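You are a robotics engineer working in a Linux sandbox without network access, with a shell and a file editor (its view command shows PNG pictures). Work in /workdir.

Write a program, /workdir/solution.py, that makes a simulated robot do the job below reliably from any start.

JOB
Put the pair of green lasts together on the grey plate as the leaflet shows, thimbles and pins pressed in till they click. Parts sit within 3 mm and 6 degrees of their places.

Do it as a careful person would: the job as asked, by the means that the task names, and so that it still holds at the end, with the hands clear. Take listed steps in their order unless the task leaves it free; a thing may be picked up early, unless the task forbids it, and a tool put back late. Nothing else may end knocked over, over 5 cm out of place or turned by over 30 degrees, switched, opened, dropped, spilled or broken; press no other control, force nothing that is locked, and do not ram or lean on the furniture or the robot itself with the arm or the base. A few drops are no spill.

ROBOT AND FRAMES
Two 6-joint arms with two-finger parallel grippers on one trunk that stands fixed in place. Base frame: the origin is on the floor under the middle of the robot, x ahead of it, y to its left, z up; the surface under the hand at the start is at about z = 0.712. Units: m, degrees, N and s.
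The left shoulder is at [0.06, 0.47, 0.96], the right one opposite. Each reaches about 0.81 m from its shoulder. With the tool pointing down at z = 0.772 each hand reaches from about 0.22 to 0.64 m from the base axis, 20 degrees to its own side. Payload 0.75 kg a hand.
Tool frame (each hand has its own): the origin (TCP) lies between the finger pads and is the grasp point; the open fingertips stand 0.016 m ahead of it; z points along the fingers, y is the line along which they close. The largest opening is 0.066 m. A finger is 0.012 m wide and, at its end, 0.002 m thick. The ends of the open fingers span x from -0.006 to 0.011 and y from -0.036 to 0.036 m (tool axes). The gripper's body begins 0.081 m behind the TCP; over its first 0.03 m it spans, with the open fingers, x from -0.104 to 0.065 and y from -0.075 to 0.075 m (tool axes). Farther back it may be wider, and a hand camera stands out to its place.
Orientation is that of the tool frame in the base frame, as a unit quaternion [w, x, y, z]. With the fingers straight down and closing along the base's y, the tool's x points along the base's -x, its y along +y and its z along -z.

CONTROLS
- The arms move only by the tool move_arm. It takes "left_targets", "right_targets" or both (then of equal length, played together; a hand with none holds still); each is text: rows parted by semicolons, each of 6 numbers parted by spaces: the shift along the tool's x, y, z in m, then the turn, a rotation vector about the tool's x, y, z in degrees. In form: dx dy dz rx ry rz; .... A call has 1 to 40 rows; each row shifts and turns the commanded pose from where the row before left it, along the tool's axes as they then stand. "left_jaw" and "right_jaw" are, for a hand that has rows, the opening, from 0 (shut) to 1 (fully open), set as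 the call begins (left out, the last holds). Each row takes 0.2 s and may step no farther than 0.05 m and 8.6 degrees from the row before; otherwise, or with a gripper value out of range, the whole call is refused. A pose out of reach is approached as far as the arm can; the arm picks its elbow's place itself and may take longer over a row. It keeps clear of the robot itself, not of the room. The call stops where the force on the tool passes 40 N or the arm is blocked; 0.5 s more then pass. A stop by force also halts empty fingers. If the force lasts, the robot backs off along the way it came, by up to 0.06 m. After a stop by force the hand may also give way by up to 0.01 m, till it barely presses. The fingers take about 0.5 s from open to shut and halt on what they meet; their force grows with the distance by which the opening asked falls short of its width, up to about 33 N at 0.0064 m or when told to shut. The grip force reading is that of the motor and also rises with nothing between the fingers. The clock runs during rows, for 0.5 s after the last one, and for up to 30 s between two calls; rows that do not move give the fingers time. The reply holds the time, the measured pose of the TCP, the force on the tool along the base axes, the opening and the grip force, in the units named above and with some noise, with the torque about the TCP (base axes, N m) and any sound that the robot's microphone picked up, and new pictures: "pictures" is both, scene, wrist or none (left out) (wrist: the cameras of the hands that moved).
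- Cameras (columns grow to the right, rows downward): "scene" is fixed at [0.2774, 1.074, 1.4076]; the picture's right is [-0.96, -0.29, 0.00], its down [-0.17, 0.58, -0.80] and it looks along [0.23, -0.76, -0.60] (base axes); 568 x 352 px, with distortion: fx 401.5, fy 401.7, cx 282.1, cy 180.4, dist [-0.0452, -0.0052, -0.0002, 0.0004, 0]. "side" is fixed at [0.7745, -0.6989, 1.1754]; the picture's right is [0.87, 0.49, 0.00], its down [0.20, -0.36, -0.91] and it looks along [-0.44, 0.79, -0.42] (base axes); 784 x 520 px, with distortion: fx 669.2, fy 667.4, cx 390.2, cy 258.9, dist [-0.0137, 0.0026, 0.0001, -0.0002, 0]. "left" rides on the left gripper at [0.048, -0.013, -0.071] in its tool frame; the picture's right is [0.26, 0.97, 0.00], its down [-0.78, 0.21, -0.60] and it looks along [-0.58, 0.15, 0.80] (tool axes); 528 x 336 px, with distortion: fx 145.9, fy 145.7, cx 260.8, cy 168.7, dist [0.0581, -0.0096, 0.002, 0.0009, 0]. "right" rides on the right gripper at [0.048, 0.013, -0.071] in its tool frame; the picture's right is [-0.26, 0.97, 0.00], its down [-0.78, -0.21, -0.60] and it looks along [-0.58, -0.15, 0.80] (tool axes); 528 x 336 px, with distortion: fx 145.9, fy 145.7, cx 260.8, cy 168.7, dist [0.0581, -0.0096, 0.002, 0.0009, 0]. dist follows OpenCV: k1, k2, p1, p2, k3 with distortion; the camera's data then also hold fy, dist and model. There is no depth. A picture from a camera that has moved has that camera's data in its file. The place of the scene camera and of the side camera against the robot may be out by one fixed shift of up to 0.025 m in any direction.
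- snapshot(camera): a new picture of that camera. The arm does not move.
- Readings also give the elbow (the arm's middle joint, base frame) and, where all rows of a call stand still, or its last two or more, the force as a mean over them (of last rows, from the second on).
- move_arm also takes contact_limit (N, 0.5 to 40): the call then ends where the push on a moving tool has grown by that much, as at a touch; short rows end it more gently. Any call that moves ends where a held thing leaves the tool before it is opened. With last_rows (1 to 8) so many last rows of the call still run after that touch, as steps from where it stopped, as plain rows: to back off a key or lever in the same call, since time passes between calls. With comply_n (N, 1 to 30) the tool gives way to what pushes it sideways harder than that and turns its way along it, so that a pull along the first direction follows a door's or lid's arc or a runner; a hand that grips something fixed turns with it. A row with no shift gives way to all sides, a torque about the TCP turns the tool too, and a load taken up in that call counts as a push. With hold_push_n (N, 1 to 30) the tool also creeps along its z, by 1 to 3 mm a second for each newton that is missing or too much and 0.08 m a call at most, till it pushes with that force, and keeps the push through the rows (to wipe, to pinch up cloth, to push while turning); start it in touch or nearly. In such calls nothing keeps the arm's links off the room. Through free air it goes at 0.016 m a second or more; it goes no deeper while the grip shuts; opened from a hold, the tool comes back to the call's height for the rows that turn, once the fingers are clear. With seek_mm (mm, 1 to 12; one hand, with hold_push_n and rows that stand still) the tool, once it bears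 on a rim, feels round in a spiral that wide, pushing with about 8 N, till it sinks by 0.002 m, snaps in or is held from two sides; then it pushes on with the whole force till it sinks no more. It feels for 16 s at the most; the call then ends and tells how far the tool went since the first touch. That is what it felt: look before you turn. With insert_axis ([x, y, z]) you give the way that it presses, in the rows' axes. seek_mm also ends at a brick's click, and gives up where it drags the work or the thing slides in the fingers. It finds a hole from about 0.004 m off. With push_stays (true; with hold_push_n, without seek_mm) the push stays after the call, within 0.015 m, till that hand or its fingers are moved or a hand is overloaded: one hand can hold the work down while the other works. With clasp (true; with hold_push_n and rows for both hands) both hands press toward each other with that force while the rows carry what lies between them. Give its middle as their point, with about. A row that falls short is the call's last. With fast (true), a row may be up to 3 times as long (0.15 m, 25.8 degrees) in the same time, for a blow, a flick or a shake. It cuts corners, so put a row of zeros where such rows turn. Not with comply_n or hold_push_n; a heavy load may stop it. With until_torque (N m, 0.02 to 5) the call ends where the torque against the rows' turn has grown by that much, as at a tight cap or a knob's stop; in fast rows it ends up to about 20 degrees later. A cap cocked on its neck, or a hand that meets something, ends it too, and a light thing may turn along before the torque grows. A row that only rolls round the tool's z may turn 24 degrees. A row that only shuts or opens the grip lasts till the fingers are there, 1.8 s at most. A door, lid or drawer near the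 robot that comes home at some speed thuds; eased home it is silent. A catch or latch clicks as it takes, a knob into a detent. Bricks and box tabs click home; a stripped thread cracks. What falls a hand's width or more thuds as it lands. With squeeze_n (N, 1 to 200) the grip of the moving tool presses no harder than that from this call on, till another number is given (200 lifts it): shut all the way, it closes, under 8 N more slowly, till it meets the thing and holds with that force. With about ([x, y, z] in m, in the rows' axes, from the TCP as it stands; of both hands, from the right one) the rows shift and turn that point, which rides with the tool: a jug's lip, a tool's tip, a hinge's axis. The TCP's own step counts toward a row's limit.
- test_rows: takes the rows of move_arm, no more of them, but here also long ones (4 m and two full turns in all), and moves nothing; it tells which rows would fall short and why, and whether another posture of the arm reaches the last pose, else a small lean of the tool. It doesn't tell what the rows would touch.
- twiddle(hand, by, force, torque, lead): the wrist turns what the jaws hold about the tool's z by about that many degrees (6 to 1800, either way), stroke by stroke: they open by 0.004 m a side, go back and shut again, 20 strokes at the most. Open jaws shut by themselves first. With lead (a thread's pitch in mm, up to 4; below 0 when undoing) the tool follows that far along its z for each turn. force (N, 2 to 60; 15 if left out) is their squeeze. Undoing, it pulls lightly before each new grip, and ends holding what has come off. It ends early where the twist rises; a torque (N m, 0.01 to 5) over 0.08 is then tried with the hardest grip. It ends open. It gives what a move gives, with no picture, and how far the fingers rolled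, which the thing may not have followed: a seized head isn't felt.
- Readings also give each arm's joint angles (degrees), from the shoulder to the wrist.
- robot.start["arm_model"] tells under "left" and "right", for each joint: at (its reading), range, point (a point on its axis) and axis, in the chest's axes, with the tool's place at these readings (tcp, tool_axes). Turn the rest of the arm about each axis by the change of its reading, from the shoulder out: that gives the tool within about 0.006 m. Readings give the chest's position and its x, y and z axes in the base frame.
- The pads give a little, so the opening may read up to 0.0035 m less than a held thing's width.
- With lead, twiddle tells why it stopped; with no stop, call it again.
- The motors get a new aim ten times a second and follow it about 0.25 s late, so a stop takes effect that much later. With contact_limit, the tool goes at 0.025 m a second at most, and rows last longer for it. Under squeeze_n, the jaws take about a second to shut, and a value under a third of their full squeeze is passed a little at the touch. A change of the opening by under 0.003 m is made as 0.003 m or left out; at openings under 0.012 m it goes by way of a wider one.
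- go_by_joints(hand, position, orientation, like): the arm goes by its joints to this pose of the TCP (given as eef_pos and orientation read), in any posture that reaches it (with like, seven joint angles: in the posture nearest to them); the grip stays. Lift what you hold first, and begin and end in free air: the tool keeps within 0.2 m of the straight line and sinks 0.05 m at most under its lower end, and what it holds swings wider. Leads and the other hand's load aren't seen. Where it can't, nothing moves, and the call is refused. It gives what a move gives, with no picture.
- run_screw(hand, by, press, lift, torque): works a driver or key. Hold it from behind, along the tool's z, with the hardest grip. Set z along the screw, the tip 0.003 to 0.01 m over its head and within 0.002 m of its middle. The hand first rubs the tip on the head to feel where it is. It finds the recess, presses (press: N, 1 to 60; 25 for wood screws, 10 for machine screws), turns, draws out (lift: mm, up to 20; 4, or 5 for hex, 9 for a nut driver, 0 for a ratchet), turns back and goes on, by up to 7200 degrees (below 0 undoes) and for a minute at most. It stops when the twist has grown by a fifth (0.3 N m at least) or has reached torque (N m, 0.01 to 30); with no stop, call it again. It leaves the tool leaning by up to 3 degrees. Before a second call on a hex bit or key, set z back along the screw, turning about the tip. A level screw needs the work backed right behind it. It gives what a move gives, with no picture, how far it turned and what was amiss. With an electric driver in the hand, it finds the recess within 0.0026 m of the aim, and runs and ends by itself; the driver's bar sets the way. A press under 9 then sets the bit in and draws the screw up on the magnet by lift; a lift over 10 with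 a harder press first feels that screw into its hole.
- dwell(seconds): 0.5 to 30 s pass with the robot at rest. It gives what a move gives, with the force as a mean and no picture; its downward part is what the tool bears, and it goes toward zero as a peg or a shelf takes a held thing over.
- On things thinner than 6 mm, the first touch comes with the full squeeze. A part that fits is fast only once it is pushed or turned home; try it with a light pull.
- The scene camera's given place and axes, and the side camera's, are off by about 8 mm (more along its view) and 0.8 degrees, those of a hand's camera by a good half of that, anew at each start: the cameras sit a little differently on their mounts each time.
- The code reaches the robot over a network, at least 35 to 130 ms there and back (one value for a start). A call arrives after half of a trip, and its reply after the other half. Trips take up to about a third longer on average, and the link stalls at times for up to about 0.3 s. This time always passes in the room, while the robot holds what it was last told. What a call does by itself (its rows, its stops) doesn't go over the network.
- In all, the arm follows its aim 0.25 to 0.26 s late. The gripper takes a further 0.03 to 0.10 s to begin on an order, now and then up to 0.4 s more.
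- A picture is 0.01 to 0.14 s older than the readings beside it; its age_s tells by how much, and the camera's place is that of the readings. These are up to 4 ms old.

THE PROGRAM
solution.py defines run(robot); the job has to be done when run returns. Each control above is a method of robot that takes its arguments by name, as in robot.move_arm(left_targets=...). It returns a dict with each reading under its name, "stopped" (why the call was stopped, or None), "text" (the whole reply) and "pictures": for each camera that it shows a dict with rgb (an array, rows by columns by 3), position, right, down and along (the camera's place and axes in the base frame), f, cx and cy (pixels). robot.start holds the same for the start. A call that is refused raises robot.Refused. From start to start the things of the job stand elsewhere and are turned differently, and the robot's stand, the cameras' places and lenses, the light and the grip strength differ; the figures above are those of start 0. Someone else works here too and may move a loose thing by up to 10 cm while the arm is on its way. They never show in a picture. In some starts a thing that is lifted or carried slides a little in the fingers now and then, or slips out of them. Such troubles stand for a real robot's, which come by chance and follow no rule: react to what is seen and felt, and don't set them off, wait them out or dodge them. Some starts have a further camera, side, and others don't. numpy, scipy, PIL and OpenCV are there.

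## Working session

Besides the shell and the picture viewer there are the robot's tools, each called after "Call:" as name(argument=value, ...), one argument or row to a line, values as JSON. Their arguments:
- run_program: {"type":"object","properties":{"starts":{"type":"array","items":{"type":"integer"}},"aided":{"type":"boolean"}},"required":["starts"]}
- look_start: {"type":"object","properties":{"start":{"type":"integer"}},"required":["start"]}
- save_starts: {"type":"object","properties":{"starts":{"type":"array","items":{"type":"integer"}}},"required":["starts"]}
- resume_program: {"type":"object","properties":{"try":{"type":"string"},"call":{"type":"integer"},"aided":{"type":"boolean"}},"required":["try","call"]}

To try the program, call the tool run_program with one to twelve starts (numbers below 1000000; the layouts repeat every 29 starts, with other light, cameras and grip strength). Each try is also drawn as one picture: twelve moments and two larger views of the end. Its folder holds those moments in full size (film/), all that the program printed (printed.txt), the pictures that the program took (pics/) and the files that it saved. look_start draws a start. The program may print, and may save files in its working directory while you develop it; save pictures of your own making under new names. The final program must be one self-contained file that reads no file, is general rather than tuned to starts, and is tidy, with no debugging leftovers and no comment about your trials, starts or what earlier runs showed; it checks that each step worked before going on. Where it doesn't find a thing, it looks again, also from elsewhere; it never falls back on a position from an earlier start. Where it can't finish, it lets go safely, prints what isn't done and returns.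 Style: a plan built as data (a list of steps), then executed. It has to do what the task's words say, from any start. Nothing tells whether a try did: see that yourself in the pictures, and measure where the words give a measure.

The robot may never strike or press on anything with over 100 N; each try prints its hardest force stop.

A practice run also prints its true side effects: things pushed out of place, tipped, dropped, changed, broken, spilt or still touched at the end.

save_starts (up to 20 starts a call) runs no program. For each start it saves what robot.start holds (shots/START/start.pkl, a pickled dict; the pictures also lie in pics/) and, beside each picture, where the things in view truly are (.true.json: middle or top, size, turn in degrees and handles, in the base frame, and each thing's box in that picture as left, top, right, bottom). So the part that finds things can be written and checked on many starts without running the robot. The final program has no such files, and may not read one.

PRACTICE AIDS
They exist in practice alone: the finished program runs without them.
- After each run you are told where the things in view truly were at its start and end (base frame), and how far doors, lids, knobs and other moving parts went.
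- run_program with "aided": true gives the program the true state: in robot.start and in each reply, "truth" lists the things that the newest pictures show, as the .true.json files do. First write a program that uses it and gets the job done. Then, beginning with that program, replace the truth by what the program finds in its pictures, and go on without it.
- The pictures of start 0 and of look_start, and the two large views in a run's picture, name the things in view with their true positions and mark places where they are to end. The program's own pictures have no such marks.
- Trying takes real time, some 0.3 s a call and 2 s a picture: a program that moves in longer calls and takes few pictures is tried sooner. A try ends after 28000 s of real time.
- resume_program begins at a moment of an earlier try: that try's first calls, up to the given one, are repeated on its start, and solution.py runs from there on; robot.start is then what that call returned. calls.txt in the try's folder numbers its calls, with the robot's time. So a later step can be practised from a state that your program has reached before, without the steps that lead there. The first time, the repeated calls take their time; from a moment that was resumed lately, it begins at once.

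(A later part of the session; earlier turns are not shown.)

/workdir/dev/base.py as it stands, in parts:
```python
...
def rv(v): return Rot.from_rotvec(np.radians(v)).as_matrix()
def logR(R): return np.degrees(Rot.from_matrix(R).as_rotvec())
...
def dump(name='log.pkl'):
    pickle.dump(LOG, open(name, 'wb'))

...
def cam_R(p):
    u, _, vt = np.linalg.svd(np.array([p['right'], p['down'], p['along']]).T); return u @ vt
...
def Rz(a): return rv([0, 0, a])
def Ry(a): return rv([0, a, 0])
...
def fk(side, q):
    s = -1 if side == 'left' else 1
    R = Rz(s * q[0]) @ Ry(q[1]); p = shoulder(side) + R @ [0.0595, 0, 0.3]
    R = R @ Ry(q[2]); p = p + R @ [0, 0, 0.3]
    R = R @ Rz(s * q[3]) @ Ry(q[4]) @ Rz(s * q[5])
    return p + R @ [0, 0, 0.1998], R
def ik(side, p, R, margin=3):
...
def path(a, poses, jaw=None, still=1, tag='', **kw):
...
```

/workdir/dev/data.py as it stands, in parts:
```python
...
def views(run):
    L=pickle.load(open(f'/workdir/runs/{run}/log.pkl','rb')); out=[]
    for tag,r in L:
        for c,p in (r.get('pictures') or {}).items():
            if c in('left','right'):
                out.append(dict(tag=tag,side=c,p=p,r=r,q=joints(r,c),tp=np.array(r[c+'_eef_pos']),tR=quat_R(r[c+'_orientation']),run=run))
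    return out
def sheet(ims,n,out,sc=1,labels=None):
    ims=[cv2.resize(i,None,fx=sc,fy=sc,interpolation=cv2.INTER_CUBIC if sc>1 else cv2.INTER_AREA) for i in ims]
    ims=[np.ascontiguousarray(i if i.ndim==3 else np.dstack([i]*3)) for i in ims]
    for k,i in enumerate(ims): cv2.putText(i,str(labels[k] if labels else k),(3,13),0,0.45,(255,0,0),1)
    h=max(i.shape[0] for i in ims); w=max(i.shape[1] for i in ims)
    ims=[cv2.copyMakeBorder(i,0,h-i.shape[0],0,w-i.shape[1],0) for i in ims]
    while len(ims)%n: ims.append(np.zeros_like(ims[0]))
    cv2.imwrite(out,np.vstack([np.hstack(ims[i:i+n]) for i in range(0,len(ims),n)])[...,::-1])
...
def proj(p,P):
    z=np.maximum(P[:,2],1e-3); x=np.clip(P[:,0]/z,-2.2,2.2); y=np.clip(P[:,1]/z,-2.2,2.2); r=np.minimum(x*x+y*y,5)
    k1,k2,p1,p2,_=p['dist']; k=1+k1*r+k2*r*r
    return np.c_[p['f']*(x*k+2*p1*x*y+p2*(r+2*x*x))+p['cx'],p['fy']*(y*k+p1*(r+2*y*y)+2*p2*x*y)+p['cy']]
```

View /workdir/tmp/a.png

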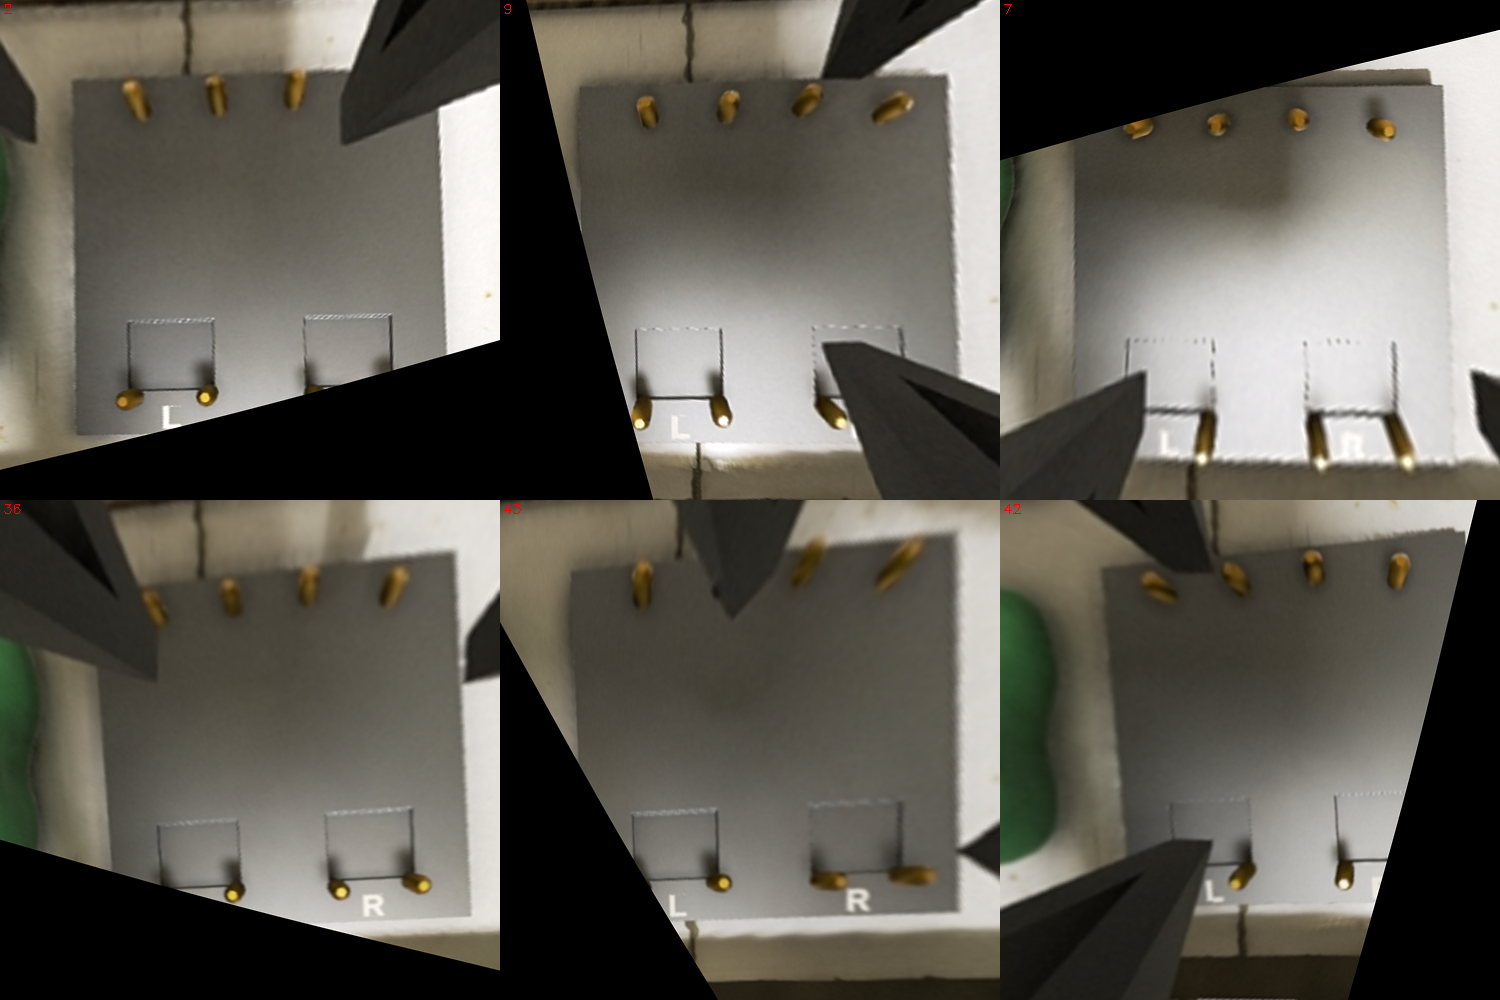

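```bash
cd /workdir; cat > dev/fit0.py <<'E'
from data import *
from scipy.ndimage import map_coordinates

class Solid:
    def __init__(s, rings, cue, crease=None):
        rings = np.asarray(rings, float); m, n, _ = rings.shape
        s.v = rings.reshape(-1, 3); s.cue = cue; s.crease = crease
        i, j = np.meshgrid(np.arange(m - 1), np.arange(n), indexing='ij')
        a, b, c, d = i * n + j, i * n + (j + 1) % n, (i + 1) * n + (j + 1) % n, (i + 1) * n + j
        q = np.stack([a, b, c, d], -1).reshape(-1, 4); s.q = q
        nn = np.cross(s.v[q[:, 2]] - s.v[q[:, 0]], s.v[q[:, 3]] - s.v[q[:, 1]])
        s.mid = s.v[q].mean(1)
        nn *= np.sign(np.sum(nn * s.mid))
        s.n = nn / (np.linalg.norm(nn, axis=1, keepdims=True) + 1e-15)
        f = np.arange(len(q)).reshape(m - 1, n)
        s.e = np.r_[np.c_[a.ravel(), d.ravel()], np.c_[a[1:].ravel(), b[1:].ravel()]]
        s.ef = np.r_[np.c_[f.ravel(), np.roll(f, 1, 1).ravel()], np.c_[f[1:].ravel(), f[:-1].ravel()]]
        s.sharp = np.sum(s.n[s.ef[:, 0]] * s.n[s.ef[:, 1]], 1) < 0.6
        s.tri = np.r_[q[:, :3], q[:, [0, 2, 3]]]
    def edges(s, c):
        front = np.sum(s.n * (c - s.mid), 1) > 0
        f0, f1 = front[s.ef[:, 0]], front[s.ef[:, 1]]
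        sil = f0 != f1
        k = np.flatnonzero(sil | (s.sharp & f0 & f1 & (s.crease is not None)))
        inner = s.mid[np.where(f0[k], s.ef[k, 0], s.ef[k, 1])]
        return s.e[k], inner, np.where(sil[k], CUES.index(s.cue), CUES.index(s.crease or s.cue))
class Mark:
    tri = None
    def __init__(s, pts, cue, normal=(0, 0, 1), closed=True):
        s.v = np.asarray(pts, float); s.cue = cue; s.normal = np.array(normal, float)
        n = len(s.v); s.e = np.c_[np.arange(n), (np.arange(n) + 1) % n][:n if closed else n - 1]
    def edges(s, c):
        m = s.v.mean(0); k = len(s.e) if (c - m) @ s.normal > 0.15 * np.linalg.norm(c - m) else 0
        return s.e[:k], np.tile(m, (k, 1)), np.full(k, CUES.index(s.cue))
CUES = ['any', 'dark', 'green', 'brass', 'red', 'line', 'none']
def circle(r, c=(0, 0, 0), n=20):
    a = np.arange(n) * 2 * np.pi / n; return np.c_[r * np.cos(a), r * np.sin(a), 0 * a] + c
def lathe(prof, cue, c=(0, 0, 0), n=20, crease=None):
    prof = [(0, prof[0][1])] + list(prof) + [(0, prof[-1][1])]
    return Solid([circle(r * 1.004, np.add(c, (0, 0, z)), n) for r, z in prof], cue, crease)
def prism(o, z0, z1, cue, crease=None):
    o = np.asarray(o, float); m = np.tile(o.mean(0), (len(o), 1))
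    return Solid([np.c_[a, np.full(len(o), z)] for a, z in ((m, z0), (o, z0), (o, z1), (m, z1))], cue, crease)
def rect(x0, x1, y0, y1): return np.array([[x0, y0], [x1, y0], [x1, y1], [x0, y1]])
def hidden(P, tris, eps=0.0012):
    if not len(tris) or not len(P): return np.zeros(len(P), bool)
    tris = tris[(tris[..., 2] > 0.004).all(1)]
    u = P[:, :2] / P[:, 2:]; t = tris[..., :2] / tris[..., 2:]
    lo, hi = t.min(1), t.max(1)
    i, j = np.nonzero((u[:, None, 0] >= lo[:, 0]) & (u[:, None, 0] <= hi[:, 0]) & (u[:, None, 1] >= lo[:, 1]) & (u[:, None, 1] <= hi[:, 1]))
    d = t[j] - u[i, None]
    w = d[:, [1, 2, 0], 0] * d[:, [2, 0, 1], 1] - d[:, [1, 2, 0], 1] * d[:, [2, 0, 1], 0]
    w /= w.sum(1, keepdims=True) + 1e-18
    z = 1 / (np.sum(w / tris[j, :, 2], 1) + 1e-18)
    out = np.zeros(len(P), bool); out[i[(w >= 0).all(1) & (z < P[i, 2] - eps)]] = True
    return out
def contour(p, model, R, t, gap=2.5, others=(), mask=None):
    """R,t: object -> camera"""
    c = -R.T @ t; A = []; B = []; I = []; C = []; off = 0; V = []
    for s in model:
        e, inner, cue = s.edges(c); A.append(e[:, 0] + off); B.append(e[:, 1] + off); I.append(inner); C.append(cue); off += len(s.v); V.append(s.v)
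    A, B, I, C, V = map(np.concatenate, (A, B, I, C, V))
    Vc = V @ R.T + t
    ok = (Vc[A, 2] > 0.01) | (Vc[B, 2] > 0.01); A, B, I, C = A[ok], B[ok], I[ok], C[ok]
    ln = np.minimum(np.linalg.norm(proj(p, Vc[A]) - proj(p, Vc[B]), axis=1), 600) / gap
    cum = np.r_[0, np.cumsum(ln)]; s = np.arange(0.5, cum[-1]); k = np.searchsorted(cum, s) - 1
    f = ((s - cum[k]) / ln[k])[:, None]
    A, B, I, C = A[k], B[k], I[k], C[k]
    P = Vc[A] * (1 - f) + Vc[B] * f; uv = proj(p, P)
    d = Vc[B] - Vc[A]; d /= np.linalg.norm(d, axis=1, keepdims=True)
    tg = proj(p, P + 1e-4 * d) - uv; n = np.c_[tg[:, 1], -tg[:, 0]]; n /= np.linalg.norm(n, axis=1, keepdims=True) + 1e-12
    Ic = I @ R.T + t - P; Ic -= d * np.sum(Ic * d, 1, keepdims=True); Ic /= np.linalg.norm(Ic, axis=1, keepdims=True) + 1e-12
    n *= -np.sign(np.sum((proj(p, P + 1e-4 * Ic) - uv) * n, 1, keepdims=True))
    h, w = p['rgb'].shape[:2]
    ok = (P[:, 2] > 0.015) & (uv[:, 0] > 3) & (uv[:, 0] < w - 4) & (uv[:, 1] > 3) & (uv[:, 1] < h - 4) & (C != CUES.index('none'))
    if mask is not None: ok[ok] = ~mask[uv[ok, 1].round().astype(int), uv[ok, 0].round().astype(int)]
    tris = [(s.v @ R.T + t)[s.tri] for s in model if s.tri is not None] + list(others)
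    if tris:
        g = np.cross(P, d); g /= np.linalg.norm(g, axis=1, keepdims=True) + 1e-12; g *= -np.sign(np.sum(g * Ic, 1, keepdims=True))
        ok[ok] = ~hidden((P + g * 0.0004)[ok], np.concatenate(tris))
    return dict(A=A[ok], B=B[ok], f=f[ok], P=P[ok], uv=uv[ok], n=n[ok], cue=C[ok], X=((P - t) @ R)[ok])
def profiles(p, k, D):
    d = np.arange(-D - 1.5, D + 1.51, 0.5)
    tg = np.c_[-k['n'][:, 1], k['n'][:, 0]]
    img = p.setdefault('f32', p['rgb'].astype(np.float32))
    S = 0
    for o in (-0.9, 0, 0.9):
        xy = ((k['uv'] + o * tg)[:, None] + d[None, :, None] * k['n'][:, None]).astype(np.float32)
        S = S + cv2.remap(img, xy[..., 0], xy[..., 1], cv2.INTER_CUBIC, borderMode=cv2.BORDER_REPLICATE) / 3
    g = (S[:, :-6] + 2 * S[:, 1:-5] + S[:, 2:-4] - S[:, 4:-2] - 2 * S[:, 5:-1] - S[:, 6:]) / 4
    lum = S[:, 3:-3].mean(2) + 25
    cue = k['cue'][:, None]
    line = (S[:, :-6] + S[:, 6:] - 2 * S[:, 3:-3]).mean(2) / 2
    e = np.select([cue == 0, cue == 1, cue == 2, cue == 3, cue == 4, cue == 5],
                  [np.abs(g.mean(2)), -g.mean(2), g @ [-.7, 1, -.3], g @ [.8, .1, -.9], g @ [1, -.7, -.3], line * 2]) / lum
    return d[3:-3], e
def peaks(d, e, floor=0.03):
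    m = (e[:, 1:-1] >= e[:, :-2]) & (e[:, 1:-1] > e[:, 2:]) & (e[:, 1:-1] > floor)
    den = e[:, :-2] - 2 * e[:, 1:-1] + e[:, 2:]
    pos = d[1:-1] + 0.25 * (e[:, :-2] - e[:, 2:]) / np.where(m, den, -1) * m
    x = np.maximum(e[:, 1:-1], 0)
    return pos, m * x * x / (x * x + 0.12 ** 2) * (x / (x.max(1, keepdims=True) + 1e-9))
def jac(p, k):
    J = np.stack([np.sum((proj(p, k['P'] + 1e-5 * e) - k['uv']) * k['n'], 1) / 1e-5 for e in np.eye(3)], 1)
    return J
def assoc(pos, st, pred, sig):
    w = st * np.exp(-0.5 * ((pos - pred[:, None]) / sig) ** 2)
    tot = w.sum(1)
    return (w * pos).sum(1) / (tot + 1e-9), tot / (tot + 0.15)
def fit_pose(p, model, R, t, sigs=(6, 4, 2.5, 1.5, 1, .8), mask=None, prior=(0.01, 0.05), others=()):
    x = np.zeros(6); Pi = np.diag([prior[0] ** -2] * 3 + [prior[1] ** -2] * 3)
    for sig in sigs:
        k = contour(p, model, R, t, mask=mask, others=others)
        if len(k['P']) < 10: return R, t, 0, k
        pos, st = peaks(*profiles(p, k, np.ceil(2.5 * sig + 1)))
        J = jac(p, k); J = np.c_[J, np.cross(k['P'], J)]
        dx = np.zeros(6)
        for it in range(5):
            mu, w = assoc(pos, st, J @ dx, sig); ww = w / sig ** 2 * 0.3
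            dx = np.linalg.solve(J.T @ (J * ww[:, None]) + Pi, J.T @ (ww * mu) - Pi @ x)
        x += dx; dR = Rot.from_rotvec(dx[3:]).as_matrix(); R, t = dR @ R, dR @ t + dx[:3]
    k['mu'] = mu - J @ dx; k['w'] = w
    return R, t, w.mean(), k
def draw(p, ks, sc=3, box=None):
    im = cv2.resize(p['rgb'], None, fx=sc, fy=sc, interpolation=cv2.INTER_CUBIC)
    for k in ks:
        for u, w in zip(k['uv'], k.get('w', np.ones(len(k['uv'])))):
            cv2.circle(im, tuple(((u + .5) * sc - .5).round().astype(int).tolist()), 1 if sc > 2 else 0, (255, 0, 255) if w > .5 else (0, 120, 255), -1)
    return im if box is None else im[box[1] * sc:box[3] * sc, box[0] * sc:box[2] * sc]
def fmask(V):
    m = np.median([v['p']['rgb'].max(2) for v in V], 0); q = np.percentile([v['p']['rgb'].max(2) for v in V], 85, axis=0)
    m = (q < 120).astype(np.uint8); m = cv2.morphologyEx(m, cv2.MORPH_OPEN, np.ones((3, 3)))
    return cv2.dilate(m, np.ones((7, 7))) > 0
def bundle(V, build, th, sth, poses, masks, sigs=(1.5, 1, 1, .8), prior=(0.01, 0.05), reg=None):
    th = np.array(th, float); th0 = th.copy(); sth = np.array(sth, float); n = len(th)
    for sig in sigs:
        model = build(th); V0 = np.concatenate([s.v for s in model])
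        dV = np.stack([(np.concatenate([s.v for s in build(th + 1e-5 * e)]) - V0) / 1e-5 for e in np.eye(n)], -1)
        H = np.diag(sth ** -2.); b = -H @ (th - th0); back = []
        if reg is not None: H = H + reg.T @ reg; b = b - reg.T @ reg @ th
        for v, (R, t), m in zip(V, poses, masks):
            p = v['p']; k = contour(p, model, R, t, mask=m)
            if len(k['P']) < 10: back.append(None); continue
            pos, st = peaks(*profiles(p, k, np.ceil(2.5 * sig + 1))); mu, w = assoc(pos, st, np.zeros(len(pos)), sig)
            J3 = jac(p, k); Jp = np.c_[J3, np.cross(k['P'], J3)]
            Jt = np.einsum('ij,ijk->ik', J3 @ R, dV[k['A']] * (1 - k['f'][..., None]) + dV[k['B']] * k['f'][..., None])
            ww = w / sig ** 2
            A = np.linalg.inv(Jp.T @ (Jp * ww[:, None]) + np.diag([prior[0] ** -2] * 3 + [prior[1] ** -2] * 3)); Bm = Jp.T @ (Jt * ww[:, None]); bp = Jp.T @ (ww * mu)
            H = H + Jt.T @ (Jt * ww[:, None]) - Bm.T @ A @ Bm; b = b + Jt.T @ (ww * mu) - Bm.T @ A @ bp; back.append((A, Bm, bp))
            v['rms'] = np.sqrt(np.sum(w * mu ** 2) / w.sum()); v['w'] = w.mean()
        d = np.linalg.solve(H, b); th += d
        for i, bk in enumerate(back):
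            if bk is None: continue
            dx = bk[0] @ (bk[2] - bk[1] @ d); dR = Rot.from_rotvec(dx[3:]).as_matrix(); poses[i] = (dR @ poses[i][0], dR @ poses[i][1] + dx[:3])
    return th, np.sqrt(np.diag(np.linalg.inv(H)))
E
cat > tmp/plate.py <<'E'
import sys; sys.path.insert(0,'dev')
from fit0 import *
def plate(th):
    h,hx,hy1,hy2,t1x,t1y,t2x,t2y,r,rt,zc,px0,px1,py0,py1,hx2=th
    m=[prism(rect(-.088,.088,-.09,.09),0,h,'any')]
    for s in(-1,1):
        for x,y in((hx,hy1),(hx2,hy2),(t1x,t1y),(t2x,t2y)): m.append(lathe([(r,h),(r,zc),(rt,.03)],'brass',(x,s*y,0)))
        m.append(Mark(np.c_[rect(px0,px1,s*py0,s*py1),np.full(4,h-.0005)],'line'))
    return m
th=np.array([12,-66,24,62,73,20,69,60,4,2.2,26,-64,-30,22,64,-66])*1e-3
if __name__=='__main__':
  out={}
  allV=[];poses=[];masks=[]
  for run,c in(('006_start11',[.354,.02,.712]),):
    V=views(run); M={s:fmask([v for v in V if v['side']==s]) for s in('left','right')}
    for i,v in enumerate(V):
        if v['tag'] not in('plate','pocket','start'): continue
        p=v['p']; best=None
        for trial in range(8):
            R=cam_R(p).T; t=R@(np.array(c)-p['position'])
            if trial: dR=rv(np.random.randn(3)*2); R=dR@R; t=dR@t+np.random.randn(3)*.004
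            r=fit_pose(p,plate(th),R,t,(10,8,6,4,2.5,1.5,1),M[v['side']],prior=(.02,.1))
            if best is None or r[2]>best[2]: best=r
        v['i']=i; allV.append(v); poses.append(best[:2]); masks.append(M[v['side']]); print(i,round(best[2],2),end='; ')
  th,s=bundle(allV,plate,th,[.003]*len(th),poses,masks,(2,1.5,1.5,1,1,1,.8,.8,.8,.8))
  print('\n',th*1e3,'\n',s*1e3,[round(v['rms'],2) for v in allV])
  pickle.dump((th,[(v['i'],p) for v,p in zip(allV,poses)]),open('tmp/plate.pkl','wb'))
  sheet([draw(v['p'],[fit_pose(v['p'],plate(th),*ps,(.8,),m)[3]],2,(90,0,440,210)) for v,ps,m in zip(allV,poses,masks)],5,'tmp/a.png',.55,[v['i'] for v in allV])
E
time python3 tmp/plate.py
```

```text
0 0.74; 1 0.75; 2 0.74; 3 0.75; 4 0.57; 5 0.61; 6 0.7; 7 0.68; 8 0.64; 9 0.6; 10 0.55; 11 0.65; 12 0.67; 13 0.56; 36 0.68; 37 0.67; 38 0.57; 39 0.5; 40 0.6; 41 0.69; 42 0.63; 43 0.63; 44 0.61; 45 0.7; 46 0.37; 
 [ 12.386  -69.4447  25.0238  61.3816  71.8868  18.5629  69.0671  56.2735   3.6266   2.6677  26.5432 -66.7377 -34.8671  22.6361  63.7764 -69.506 ] 
 [0.1265 0.0505 0.0451 0.0542 0.0658 0.0563 0.0724 0.0666 0.0199 0.0774 0.2502 0.0446 0.0537 0.037  0.0399 0.0542] [np.float64(0.39), np.float64(0.43), np.float64(0.38), np.float64(0.43), np.float64(0.68), np.float64(0.59), np.float64(0.61), np.float64(0.52), np.float64(0.47), np.float64(0.55), np.float64(0.61), np.float64(0.48), np.float64(0.46), np.float64(0.79), np.float64(0.43), np.float64(0.46), np.float64(0.75), np.float64(0.7), np.float64(0.76), np.float64(0.53), np.float64(0.74), np.float64(0.46), np.float64(0.84), np.float64(0.49), np.float64(0.64)]
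real	0m17.511s
user	0m17.377s
sys	0m0.264s
```

View /workdir/tmp/a.png

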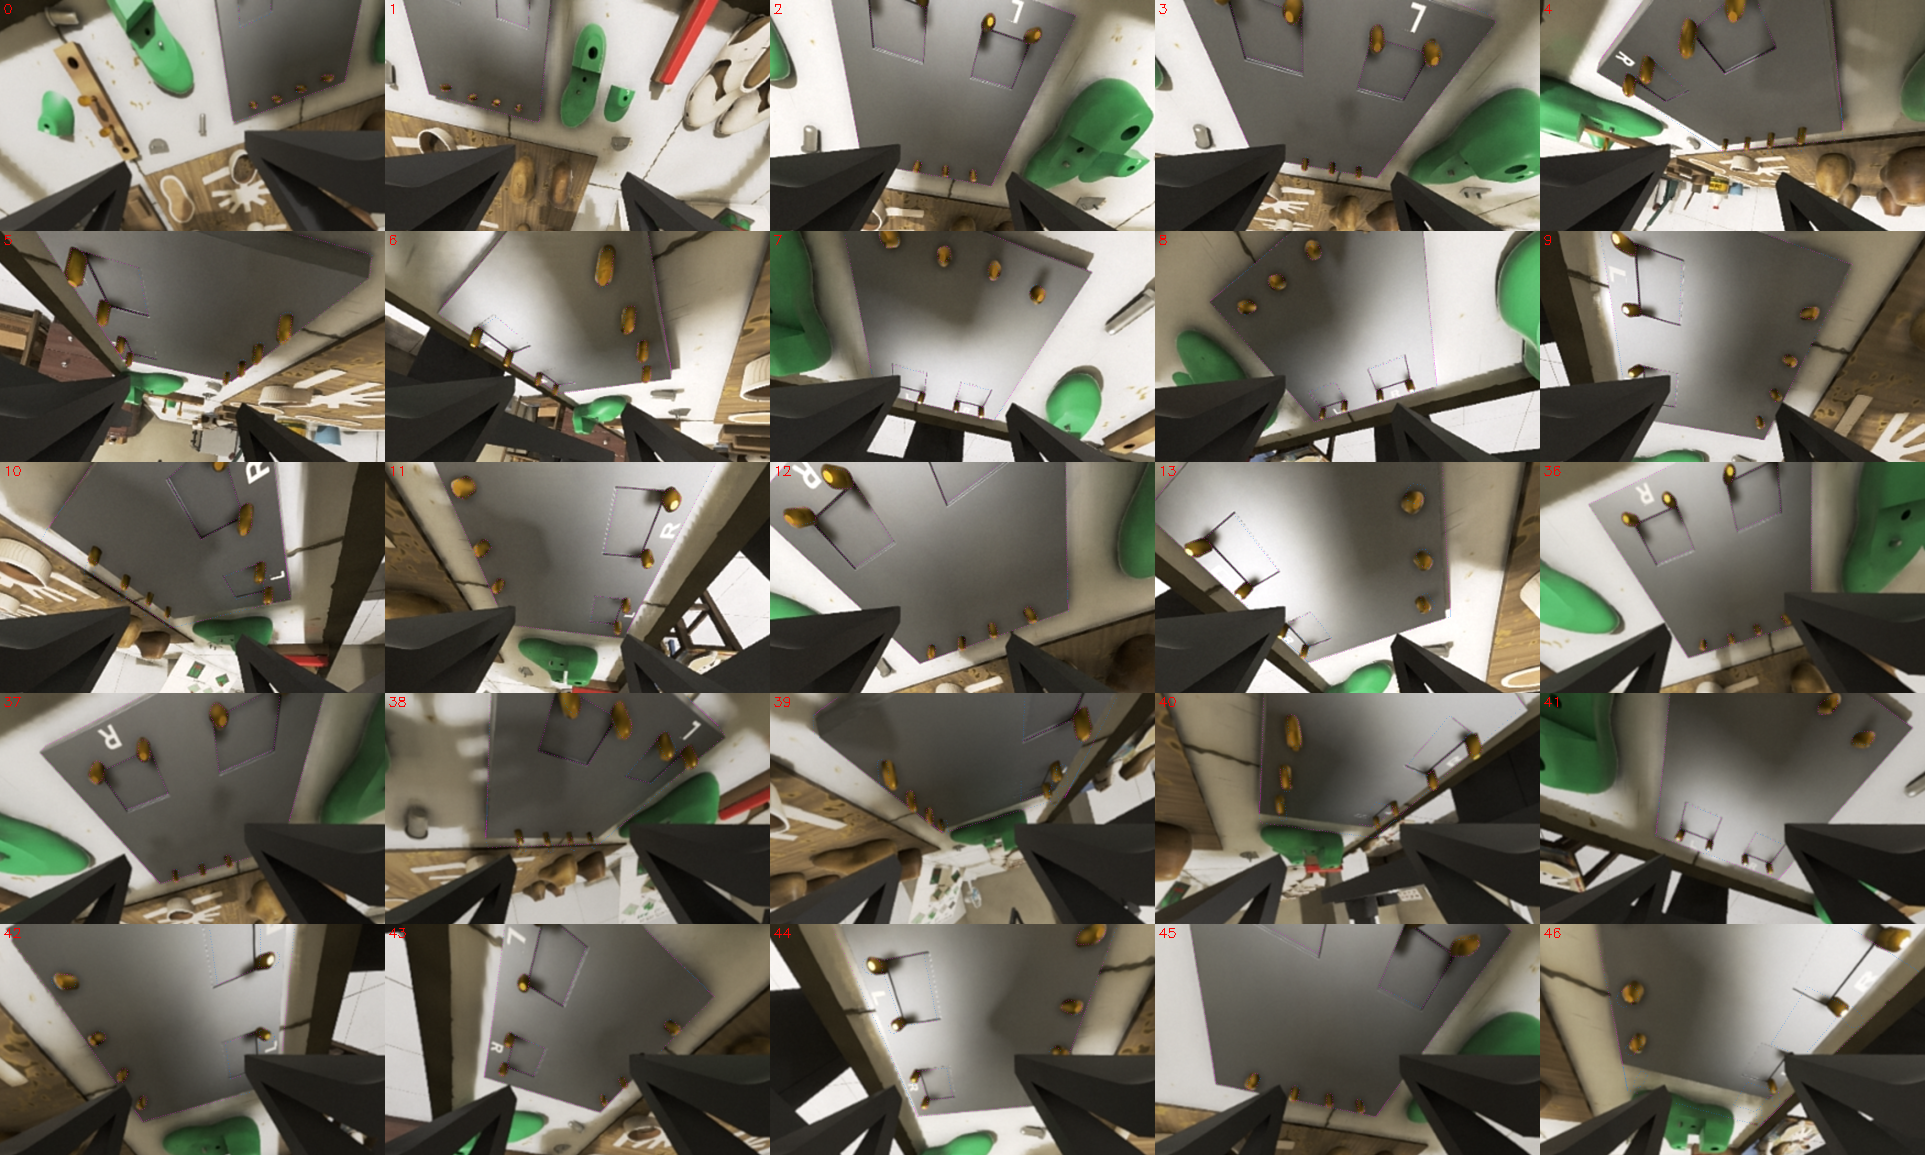

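```bash
cd /workdir; cat > tmp/kin.py <<'E'
import sys; sys.path.insert(0,'dev')
from fit0 import *
from scipy.optimize import least_squares
np.set_printoptions(precision=2)
th,P=pickle.load(open('tmp/plate.pkl','rb')); V=views('006_start11'); c=np.array([.354,.02,.712])
for side in('left','right'):
    D=[]
    for i,(R,t) in P:
        v=V[i]
        if v['side']!=side or i==46: continue
        Rc=R.T; pc=c-R.T@t; p=v['p']
        q=ik(side,v['tp'],v['tR'],0); q=v['q'] if q is None else q
        print(i,q.round(),'dpos',(pc-p['position'])*1e3,'drot',logR(Rc@cam_R(p).T),'tool',v['tR'].T@(pc-p['position'])*1e3,v['tR'].T@logR(Rc@cam_R(p).T))
        D.append((q,pc,Rc,v['tR'].T@(p['position']-v['tp']),v['tR'].T@cam_R(p),v))
    def torque(q):
        def U(q):
            s=-1 if side=='left' else 1
            R = Rz(s * q[0]) @ Ry(q[1]); p = R @ [0.0595, 0, 0.3]; u=0.8*(R@[.02,0,.2])[2]
            R = R @ Ry(q[2]); u+=0.75*(p+R@[0,0,.15])[2]; p = p + R @ [0, 0, 0.3]
            R = R @ Rz(s * q[3]) @ Ry(q[4]) @ Rz(s * q[5]); return 9.81*(u+0.8*(p+R@[-.005,0,.09])[2])
        return np.array([-(U(q+1e-3*e)-U(q))/np.radians(1e-3) for e in np.eye(6)])
    T=[torque(d[0]) for d in D]
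    for mode in(0,1,2):
        def res(x):
            out=[]
            for (q,pc,Rc,mp,mR,v),tq in zip(D,T):
                dq=x[:6]+(mode>=1)*x[12:18]*tq+(mode>=2)*x[18:24]*np.tanh(tq/.03)
                p,R=fk(side,q+dq); out.append(np.r_[(p+R@(mp+x[6:9]*1e-3)-pc)*1e3,logR(R@rv(x[9:12])@mR@Rc.T)*3])
            return np.r_[np.ravel(out),x[:6]*.1,x[6:9]*.1,x[9:12]*.5,x[12:]*.2]
        r=least_squares(res,np.zeros(24)); e=r.fun[:6*len(D)].reshape(-1,6)/[1,1,1,3,3,3]
        print(side,mode,'off',r.x[:6],'cam',r.x[6:12],'comp',r.x[12:18],'play',r.x[18:],'\n   rms',np.sqrt((e**2).mean(0)))
    print(np.c_[e,T])
E
python3 tmp/kin.py
```

```text
1 [44. 20. 77. -0. 83. 44.] dpos [-1.04  7.65 -7.58] drot [ 0.25 -0.8  -0.78] tool [0.97 7.57 7.66] [-0.25 -0.81  0.77]
2 [56. 41. 70. -2. 69. 57.] dpos [-2.48  2.81 -4.74] drot [ 0.52 -1.23 -1.21] tool [2.64 2.79 4.66] [-0.48 -1.24  1.22]
3 [ 68.  36.  88. -27.  52.  84.] dpos [-0.46  1.07 -3.69] drot [ 0.5  -1.3  -1.61] tool [1.84 0.98 3.26] [ 0.14 -1.35  1.65]
4 [  63.   23.  128. -143.   22.  157.] dpos [ 5.83 -2.62 -2.28] drot [ 0.02  2.73 -2.59] tool [-2.31  2.31  5.95] [3.21 1.94 0.31]
5 [  35.   31.  114.   90.   38. -133.] dpos [-3.29 -2.97 -5.03] drot [ 1.03 -1.06 -2.68] tool [ 1.86 -3.38  5.48] [1.38 0.98 2.55]
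6 [  35.   53.   63.   43.   78. -114.] dpos [-3.08  1.62 -3.28] drot [ 1.66 -1.96 -1.33] tool [ 1.45 -3.33  3.11] [0.73 2.55 1.14]
7 [  52.   60.   34.   11.   94. -128.] dpos [-1.21 -1.18 -2.57] drot [ 1.46 -2.53 -0.69] tool [-0.57  1.17  2.79] [1.57 2.54 0.33]
8 [  56.   63.   29.    3.   99. -163.] dpos [-2.57 -3.04 -2.79] drot [ 1.41 -2.76 -0.74] tool [0.49 3.99 2.74] [2.94 1.22 0.19]
9 [ 56.  49.  58.  -0.  74. -34.] dpos [ 1.12  4.72 -4.03] drot [ 0.63 -1.31 -1.03] tool [4.61 1.17 4.13] [-1.33  0.65  0.98]
10 [ 75.  65.  35. -32.  99. 120.] dpos [13.74  0.95  1.3 ] drot [ 0.12  4.69 -0.81] tool [-9.05 -9.04  5.28] [-2.22  3.24  2.7 ]
11 [ 64.  65.  27. -11. 102. 142.] dpos [-1.1  -1.76 -4.4 ] drot [ 0.86 -1.93 -0.39] tool [3.2  0.73 3.59] [ 1.78 -1.2  -0.18]
12 [56. 43. 74. -3. 56. 17.] dpos [-1.46  3.67 -5.12] drot [ 0.64 -1.29 -1.38] tool [4.12 1.84 4.63] [-1.13 -0.58  1.54]
13 [ 52.  48.  64.  13.  65. -83.] dpos [ 2.45 -1.5  -5.57] drot [ 1.43 -0.81 -2.5 ] tool [1.57 2.75 5.4 ] [0.81 1.58 2.41]
left 0 off [ 0.21 -0.89  0.64 -1.42 -0.11 -0.37] cam [1.71 0.33 9.24 0.37 0.78 0.24] comp [0. 0. 0. 0. 0. 0.] play [0. 0. 0. 0. 0. 0.] 
   rms [3.36 2.35 1.2  0.66 1.82 0.46]
left 1 off [ 0.2  -1.37  1.19 -1.37  0.26 -0.3 ] cam [ 0.53  0.33 11.73  0.35  0.1   0.27] comp [-0.    0.03 -0.17  3.9   2.71  0.17] play [0. 0. 0. 0. 0. 0.] 
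   rms [3.79 2.46 1.38 0.62 1.56 0.43]
left 2 off [ 0.2  -1.11  0.99 -1.36  0.25 -0.27] cam [ 0.6   0.31 11.74  0.36  0.13  0.27] comp [-0.    0.03 -0.18  4.06  2.58  0.11] play [-0.   -0.28  0.25 -0.07  0.01  3.77] 
   rms [3.78 2.43 1.39 0.63 1.56 0.41]
[[ -1.86  -2.51   1.11   0.13  -0.15  -0.16  -0.     6.59   3.45   0.03   0.02  -0.  ]
 [  1.58   0.86  -0.63  -0.35   0.33   0.02   0.     8.08   3.27   0.05   0.03  -0.  ]
 [  2.91   1.84  -0.76  -0.59   0.97   0.53  -0.     7.43   2.99   0.24   0.02  -0.  ]
 [ -4.32  -0.27  -2.09   0.55  -2.53   0.47  -0.     5.59   2.19   0.08  -0.51  -0.  ]
 [  1.74  -1.53   0.33   0.46  -0.66   0.27  -0.     6.36   2.32  -0.26  -0.37  -0.  ]
 [  0.31  -1.97  -1.25   0.39  -0.4   -0.66  -0.     8.56   3.04  -0.45  -0.21  -0.  ]
 [  1.23   2.59  -0.22  -0.45   0.53  -0.26   0.     9.17   3.32  -0.16  -0.13  -0.  ]
 [  2.49   4.48  -0.03  -1.01   0.9   -0.08  -0.     9.23   3.29  -0.05  -0.16   0.  ]
 [ -0.17  -1.48   0.23   0.07   0.45  -0.03   0.     8.65   3.31  -0.02   0.01   0.  ]
 [-11.56   2.39  -3.28  -1.    -4.57  -0.17  -0.     9.18   3.18   0.39  -0.23   0.  ]
 [  1.24   4.29   1.42  -1.31   0.74  -0.58  -0.     9.26   3.25   0.15  -0.21  -0.  ]
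 [  2.11  -0.56   0.3   -0.04   0.67   0.04  -0.     8.18   3.21   0.04   0.12  -0.  ]
 [ -1.62   2.63   1.98  -0.21  -0.62   0.82  -0.     8.5    3.25  -0.16   0.03  -0.  ]]
0 [43. 20. 82. -0. 78. 44.] dpos [-4.51  8.2  12.33] drot [ 3.21 -0.15 -3.96] tool [  4.61   8.08 -12.37] [-3.25 -0.11  3.94]
36 [59. 49. 54. -2. 75. 59.] dpos [6.22 3.77 3.25] drot [ 3.84  1.78 -3.34] tool [-6.36  3.75 -3.  ] [-3.71  1.77  3.49]
37 [ 70.  42.  76. -26.  58.  82.] dpos [5.09 2.17 3.84] drot [ 3.81  2.63 -3.38] tool [-6.19  2.08 -1.65] [-2.25  2.72  4.51]
38 [  66.   27.  120. -130.   20.  146.] dpos [10.32 -2.45  5.85] drot [ 1.81  8.73 -4.19] tool [-8.06 -9.05  0.15] [-1.87  4.82  8.38]
39 [  40.   34.  108.   89.   35. -126.] dpos [-17.71  11.54  14.02] drot [ -2.62  -2.85 -10.68] tool [-18.39  17.47  -0.38] [9.94 2.78 4.73]
40 [  38.   59.   50.   42.   80. -108.] dpos [-9.47 19.95 22.93] drot [-4.62 -0.78 -4.5 ] tool [-30.81  -7.39  -3.15] [0.99 3.85 5.14]
41 [  60.   67.   20.    2.   98. -160.] dpos [-8.92 -2.35  0.84] drot [ 2.59  1.88 -2.17] tool [-8.41 -3.89 -0.13] [3.37 0.21 1.89]
42 [ 58.  60.  37.  -0.  85. -32.] dpos [-7.92  2.36 -8.6 ] drot [ 6.09  0.79 -2.78] tool [-2.68  7.78  8.64] [-0.84 -6.13  2.65]
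43 [ 68.  60.  35. -16.  91. 113.] dpos [ 4.75 -2.89  2.29] drot [ 3.17  2.02 -2.33] tool [-5.83  1.33 -0.57] [-0.07  3.66  2.5 ]
44 [ 62.  59.  39.  -4.  88. 142.] dpos [ 0.21  1.1  -3.61] drot [ 0.44  0.61 -2.78] tool [1.48 0.46 3.45] [0.85 0.59 2.69]
45 [59. 50. 59. -3. 63. 20.] dpos [4.1  7.21 2.43] drot [ 4.28  2.35 -3.7 ] tool [-8.01  2.88 -1.45] [-4.28 -0.93  4.28]
right 0 off [-0.17 -3.15  2.99  2.92 -2.49  3.06] cam [-7.32  0.52 14.52  0.42  0.5  -0.14] comp [0. 0. 0. 0. 0. 0.] play [0. 0. 0. 0. 0. 0.] 
   rms [5.64 4.63 7.12 2.55 1.83 1.43]
right 1 off [ -0.27 -11.44  12.5    2.98  -1.03   2.97] cam [-7.33  0.53 25.98  0.57 -0.06 -0.11] comp [-0.    0.86 -3.05  5.27  6.6  -0.05] play [0. 0. 0. 0. 0. 0.] 
   rms [5.42 4.71 5.12 2.34 1.35 1.63]
right 2 off [-0.3  -9.31  9.85  3.01 -0.95  2.99] cam [-5.25  0.28 26.53  0.68  0.56 -0.08] comp [ 0.    0.87 -3.02  5.72  8.59 -0.01] play [ 0.   -2.33  2.46 -0.6  -0.88 -0.27] 
   rms [5.49 4.63 5.11 2.3  1.43 1.54]
[[ -0.38  -8.88  -2.92   1.65  -1.18   0.22  -0.     6.48   3.4    0.03   0.02  -0.  ]
 [ -2.67   1.72   0.93  -0.15  -0.52  -0.47  -0.     8.72   3.4    0.06   0.03  -0.  ]
 [  2.8   -0.54   1.94   0.76   0.4   -1.17  -0.     8.06   3.15   0.26   0.02  -0.  ]
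 [-12.04   0.71   0.93  -0.58  -2.66   0.65  -0.     6.14   2.4    0.11  -0.46   0.  ]
 [ 11.48  -0.54  -3.26   2.3    3.17   4.53  -0.     6.8    2.52  -0.27  -0.33  -0.  ]
 [ -5.8   -5.68 -14.1    5.03  -0.07   0.45  -0.     9.02   3.21  -0.47  -0.15  -0.  ]
 [ -0.35  -0.86  -2.42   1.56  -0.23  -0.97  -0.     9.41   3.36  -0.03  -0.09   0.  ]
 [  0.59   7.39   5.62  -2.74  -0.06  -0.79  -0.     9.28   3.44  -0.02   0.01   0.  ]
 [  0.05  -1.8    0.04   0.88   0.91  -1.02  -0.     9.2    3.35   0.23  -0.09   0.  ]
 [ -0.18  -7.22   5.12   3.41   1.13  -0.83  -0.     9.13   3.32   0.07  -0.1   -0.  ]
 [ -2.26   3.23   0.09  -1.31  -1.15  -0.44  -0.     8.78   3.37   0.04   0.12  -0.  ]]
```

```bash
cd /workdir; cat > tmp/plate2.py <<'E'
import sys; sys.path.insert(0,'dev'); sys.path.insert(0,'tmp')
from fit0 import *
from plate import plate
th,P=pickle.load(open('tmp/plate.pkl','rb')); V=views('006_start11'); c=np.array([.354,.02,.712])
M={s:fmask([v for v in V if v['side']==s]) for s in('left','right')}
ims=[];lab=[];out=[]
for i,ps in P:
    v=V[i];p=v['p']; best=fit_pose(p,plate(th),*ps,(2,1.5,1,.8,.8),M[v['side']],prior=(.02,.1)); w0=best[2]
    for trial in range(25):
        R=cam_R(p).T; t=R@(np.array(c)-p['position'])
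        dR=R@rv(-np.array([1,-1.5,-1.2] if v['side']=='left' else [3.5,2,-3]))@R.T@rv(np.random.randn(3)*2); R=dR@R; t=dR@t+np.random.randn(3)*.004
        r=fit_pose(p,plate(th),R,t,(6,4,3,2,1.5,1,.8,.8),M[v['side']],prior=(.02,.1))
        if r[2]>best[2]: best=r
    print(i,round(w0,2),round(best[2],2),end='; '); out.append((i,best[:2]))
    if i in(4,10,38,39,40,42): ims.append(draw(p,[best[3]],2,(40,0,490,220)));lab.append(i)
pickle.dump((th,out),open('tmp/plate.pkl','wb'))
sheet(ims,2,'tmp/a.png',1,lab)
E
python3 tmp/plate2.py; python3 tmp/kin.py | cut -c1-150 | grep -v "^ *\["
```

```text
0 0.76 0.77; 1 0.76 0.77; 2 0.82 0.82; 3 0.79 0.79; 4 0.65 0.74; 5 0.74 0.74; 6 0.71 0.71; 7 0.72 0.72; 8 0.69 0.69; 9 0.67 0.67; 10 0.65 0.71; 11 0.78 0.78; 12 0.78 0.78; 13 0.69 0.69; 36 0.8 0.81; 37 0.8 0.8; 38 0.58 0.59; 39 0.46 0.71; 40 0.56 0.7; 41 0.69 0.69; 42 0.58 0.59; 43 0.77 0.77; 44 0.67 0.67; 45 0.76 0.76; 46 0.33 0.67; 1 [44. 20. 77. -0. 83. 44.] dpos [-1.91  7.11 -7.55] drot [ 0.32 -0.92 -0.75] tool [1.83 7.04 7.64] [-0.33 -0.93  0.73]
2 [56. 41. 70. -2. 69. 57.] dpos [-2.54  3.02 -4.75] drot [ 0.46 -1.25 -1.19] tool [2.7  3.   4.67] [-0.42 -1.25  1.2 ]
3 [ 68.  36.  88. -27.  52.  84.] dpos [-0.44  1.02 -3.68] drot [ 0.52 -1.3  -1.61] tool [1.82 0.93 3.26] [ 0.13 -1.34  1.65]
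4 [  63.   23.  128. -143.   22.  157.] dpos [-1.17 -2.23 -4.94] drot [ 0.29 -1.04 -2.54] tool [ 3.15 -2.4   3.88] [ 1.25 -0.53  2.4 ]
5 [  35.   31.  114.   90.   38. -133.] dpos [-3.29 -2.97 -5.04] drot [ 1.02 -1.06 -2.67] tool [ 1.87 -3.38  5.49] [1.38 0.97 2.54]
6 [  35.   53.   63.   43.   78. -114.] dpos [-3.47  2.24 -3.4 ] drot [ 1.55 -1.99 -1.18] tool [ 1.65 -4.04  3.09] [0.55 2.5  1.1 ]
7 [  52.   60.   34.   11.   94. -128.] dpos [-1.28 -1.23 -2.53] drot [ 1.48 -2.55 -0.68] tool [-0.65  1.22  2.76] [1.58 2.56 0.32]
8 [  56.   63.   29.    3.   99. -163.] dpos [-3.67 -3.2  -3.85] drot [ 1.54 -2.75 -0.55] tool [-0.04  4.82  3.92] [ 2.99  1.13 -0.01]
9 [ 56.  49.  58.  -0.  74. -34.] dpos [ 0.97  4.77 -4.03] drot [ 0.62 -1.35 -1.02] tool [4.67 1.02 4.14] [-1.38  0.64  0.98]
10 [ 75.  65.  35. -32.  99. 120.] dpos [ 0.19 -1.01 -0.78] drot [ 0.27 -1.46 -0.43] tool [ 0.93 -0.85  0.27] [ 0.93 -1.22 -0.16]
11 [ 64.  65.  27. -11. 102. 142.] dpos [-1.01 -1.76 -4.39] drot [ 0.86 -1.9  -0.39] tool [3.18 0.63 3.58] [ 1.75 -1.19 -0.17]
12 [56. 43. 74. -3. 56. 17.] dpos [-1.38  3.76 -5.14] drot [ 0.61 -1.26 -1.37] tool [4.12 1.96 4.65] [-1.09 -0.58  1.52]
13 [ 52.  48.  64.  13.  65. -83.] dpos [-0.57  0.96 -2.85] drot [ 1.38 -2.1  -1.2 ] tool [ 0.94 -1.09  2.7 ] [-0.45  2.39  1.36]
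left 0 off [ 0.54 -0.62  0.52 -2.07 -0.09 -0.02] cam [ 2.38  0.83  6.82  0.19  0.29 -0.05] comp [0. 0. 0. 0. 0. 0.] play [0. 0. 0. 0. 0. 0.] 
   rms [1.24 1.85 0.92 0.4  0.4  0.24]
left 1 off [ 0.54 -0.32 -0.37 -2.06 -0.35  0.02] cam [ 1.96  0.87  6.4   0.18  0.16 -0.03] comp [-0.   -0.04  0.35  1.11 -0.44  0.03] play [0. 0. 0. 0
   rms [1.21 1.72 0.92 0.39 0.35 0.23]
left 2 off [ 0.54 -0.25 -0.25 -2.05 -0.39  0.04] cam [ 1.88  0.83  6.38  0.2   0.14 -0.03] comp [ 0.   -0.04  0.34  1.39 -1.01  0.02] play [ 0.   -0.0
   rms [1.19 1.67 0.94 0.41 0.34 0.23]
0 [43. 20. 82. -0. 78. 44.] dpos [-2.98  8.01 12.5 ] drot [ 3.23  0.08 -3.91] tool [  3.08   7.88 -12.56] [-3.26  0.12  3.88]
36 [59. 49. 54. -2. 75. 59.] dpos [6.28 3.86 3.27] drot [ 3.81  1.8  -3.33] tool [-6.42  3.83 -3.01] [-3.68  1.79  3.48]
37 [ 70.  42.  76. -26.  58.  82.] dpos [5.16 2.09 3.88] drot [ 3.85  2.64 -3.42] tool [-6.28  2.   -1.66] [-2.27  2.74  4.56]
38 [  66.   27.  120. -130.   20.  146.] dpos [11.71 -3.21  8.91] drot [ 1.12  9.31 -3.33] tool [-10.62 -10.56  -1.57] [-2.46  5.72  7.76]
39 [  40.   34.  108.   89.   35. -126.] dpos [6.09 0.15 6.02] drot [ 1.51  1.88 -5.56] tool [-4.6  -6.17 -3.75] [ 3.04 -1.44  5.04]
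40 [  38.   59.   50.   42.   80. -108.] dpos [-6.08  2.51 10.32] drot [ 3.07  1.22 -4.73] tool [-11.41   2.52  -3.65] [ 4.12 -3.02  2.67]
41 [  60.   67.   20.    2.   98. -160.] dpos [-9.01 -2.32  0.87] drot [ 2.58  1.85 -2.18] tool [-8.46 -3.97 -0.15] [3.35 0.22 1.9 ]
42 [ 58.  60.  37.  -0.  85. -32.] dpos [-4.72  1.5  -8.7 ] drot [ 6.36  1.63 -2.65] tool [-1.81  4.58  8.71] [-1.67 -6.41  2.49]
43 [ 68.  60.  35. -16.  91. 113.] dpos [ 4.76 -2.92  2.29] drot [ 3.18  2.03 -2.34] tool [-5.86  1.32 -0.57] [-0.08  3.66  2.5 ]
44 [ 62.  59.  39.  -4.  88. 142.] dpos [ 1.   -3.84  1.2 ] drot [ 2.26  1.5  -2.6 ] tool [-4.08  0.28 -0.72] [1.38 2.54 2.41]
45 [59. 50. 59. -3. 63. 20.] dpos [4.13 7.05 2.4 ] drot [ 4.33  2.36 -3.71] tool [-7.93  2.74 -1.43] [-4.33 -0.95  4.3 ]
right 0 off [-0.79 -1.31  1.39  4.02 -1.96  1.63] cam [-5.35 -0.33  4.84 -0.39 -0.44  0.07] comp [0. 0. 0. 0. 0. 0.] play [0. 0. 0. 0. 0. 0.] 
   rms [4.05 3.05 4.81 0.86 1.59 0.4 ]
right 1 off [-0.85 -5.86  4.85  4.07 -1.29  1.62] cam [-5.5  -0.1  10.22 -0.35 -0.87  0.04] comp [-0.    0.47 -1.07  2.82  5.    0.04] play [0. 0. 0. 
   rms [4.18 3.29 2.92 0.97 1.35 0.45]
right 2 off [-0.87 -4.76  3.73  4.01 -1.23  1.66] cam [-4.32 -0.31 10.57 -0.25 -0.49  0.04] comp [ 0.    0.47 -1.03  2.23  6.84  0.04] play [ 0.   -1.
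   rms [4.17 3.1  2.94 1.02 1.32 0.46]
```

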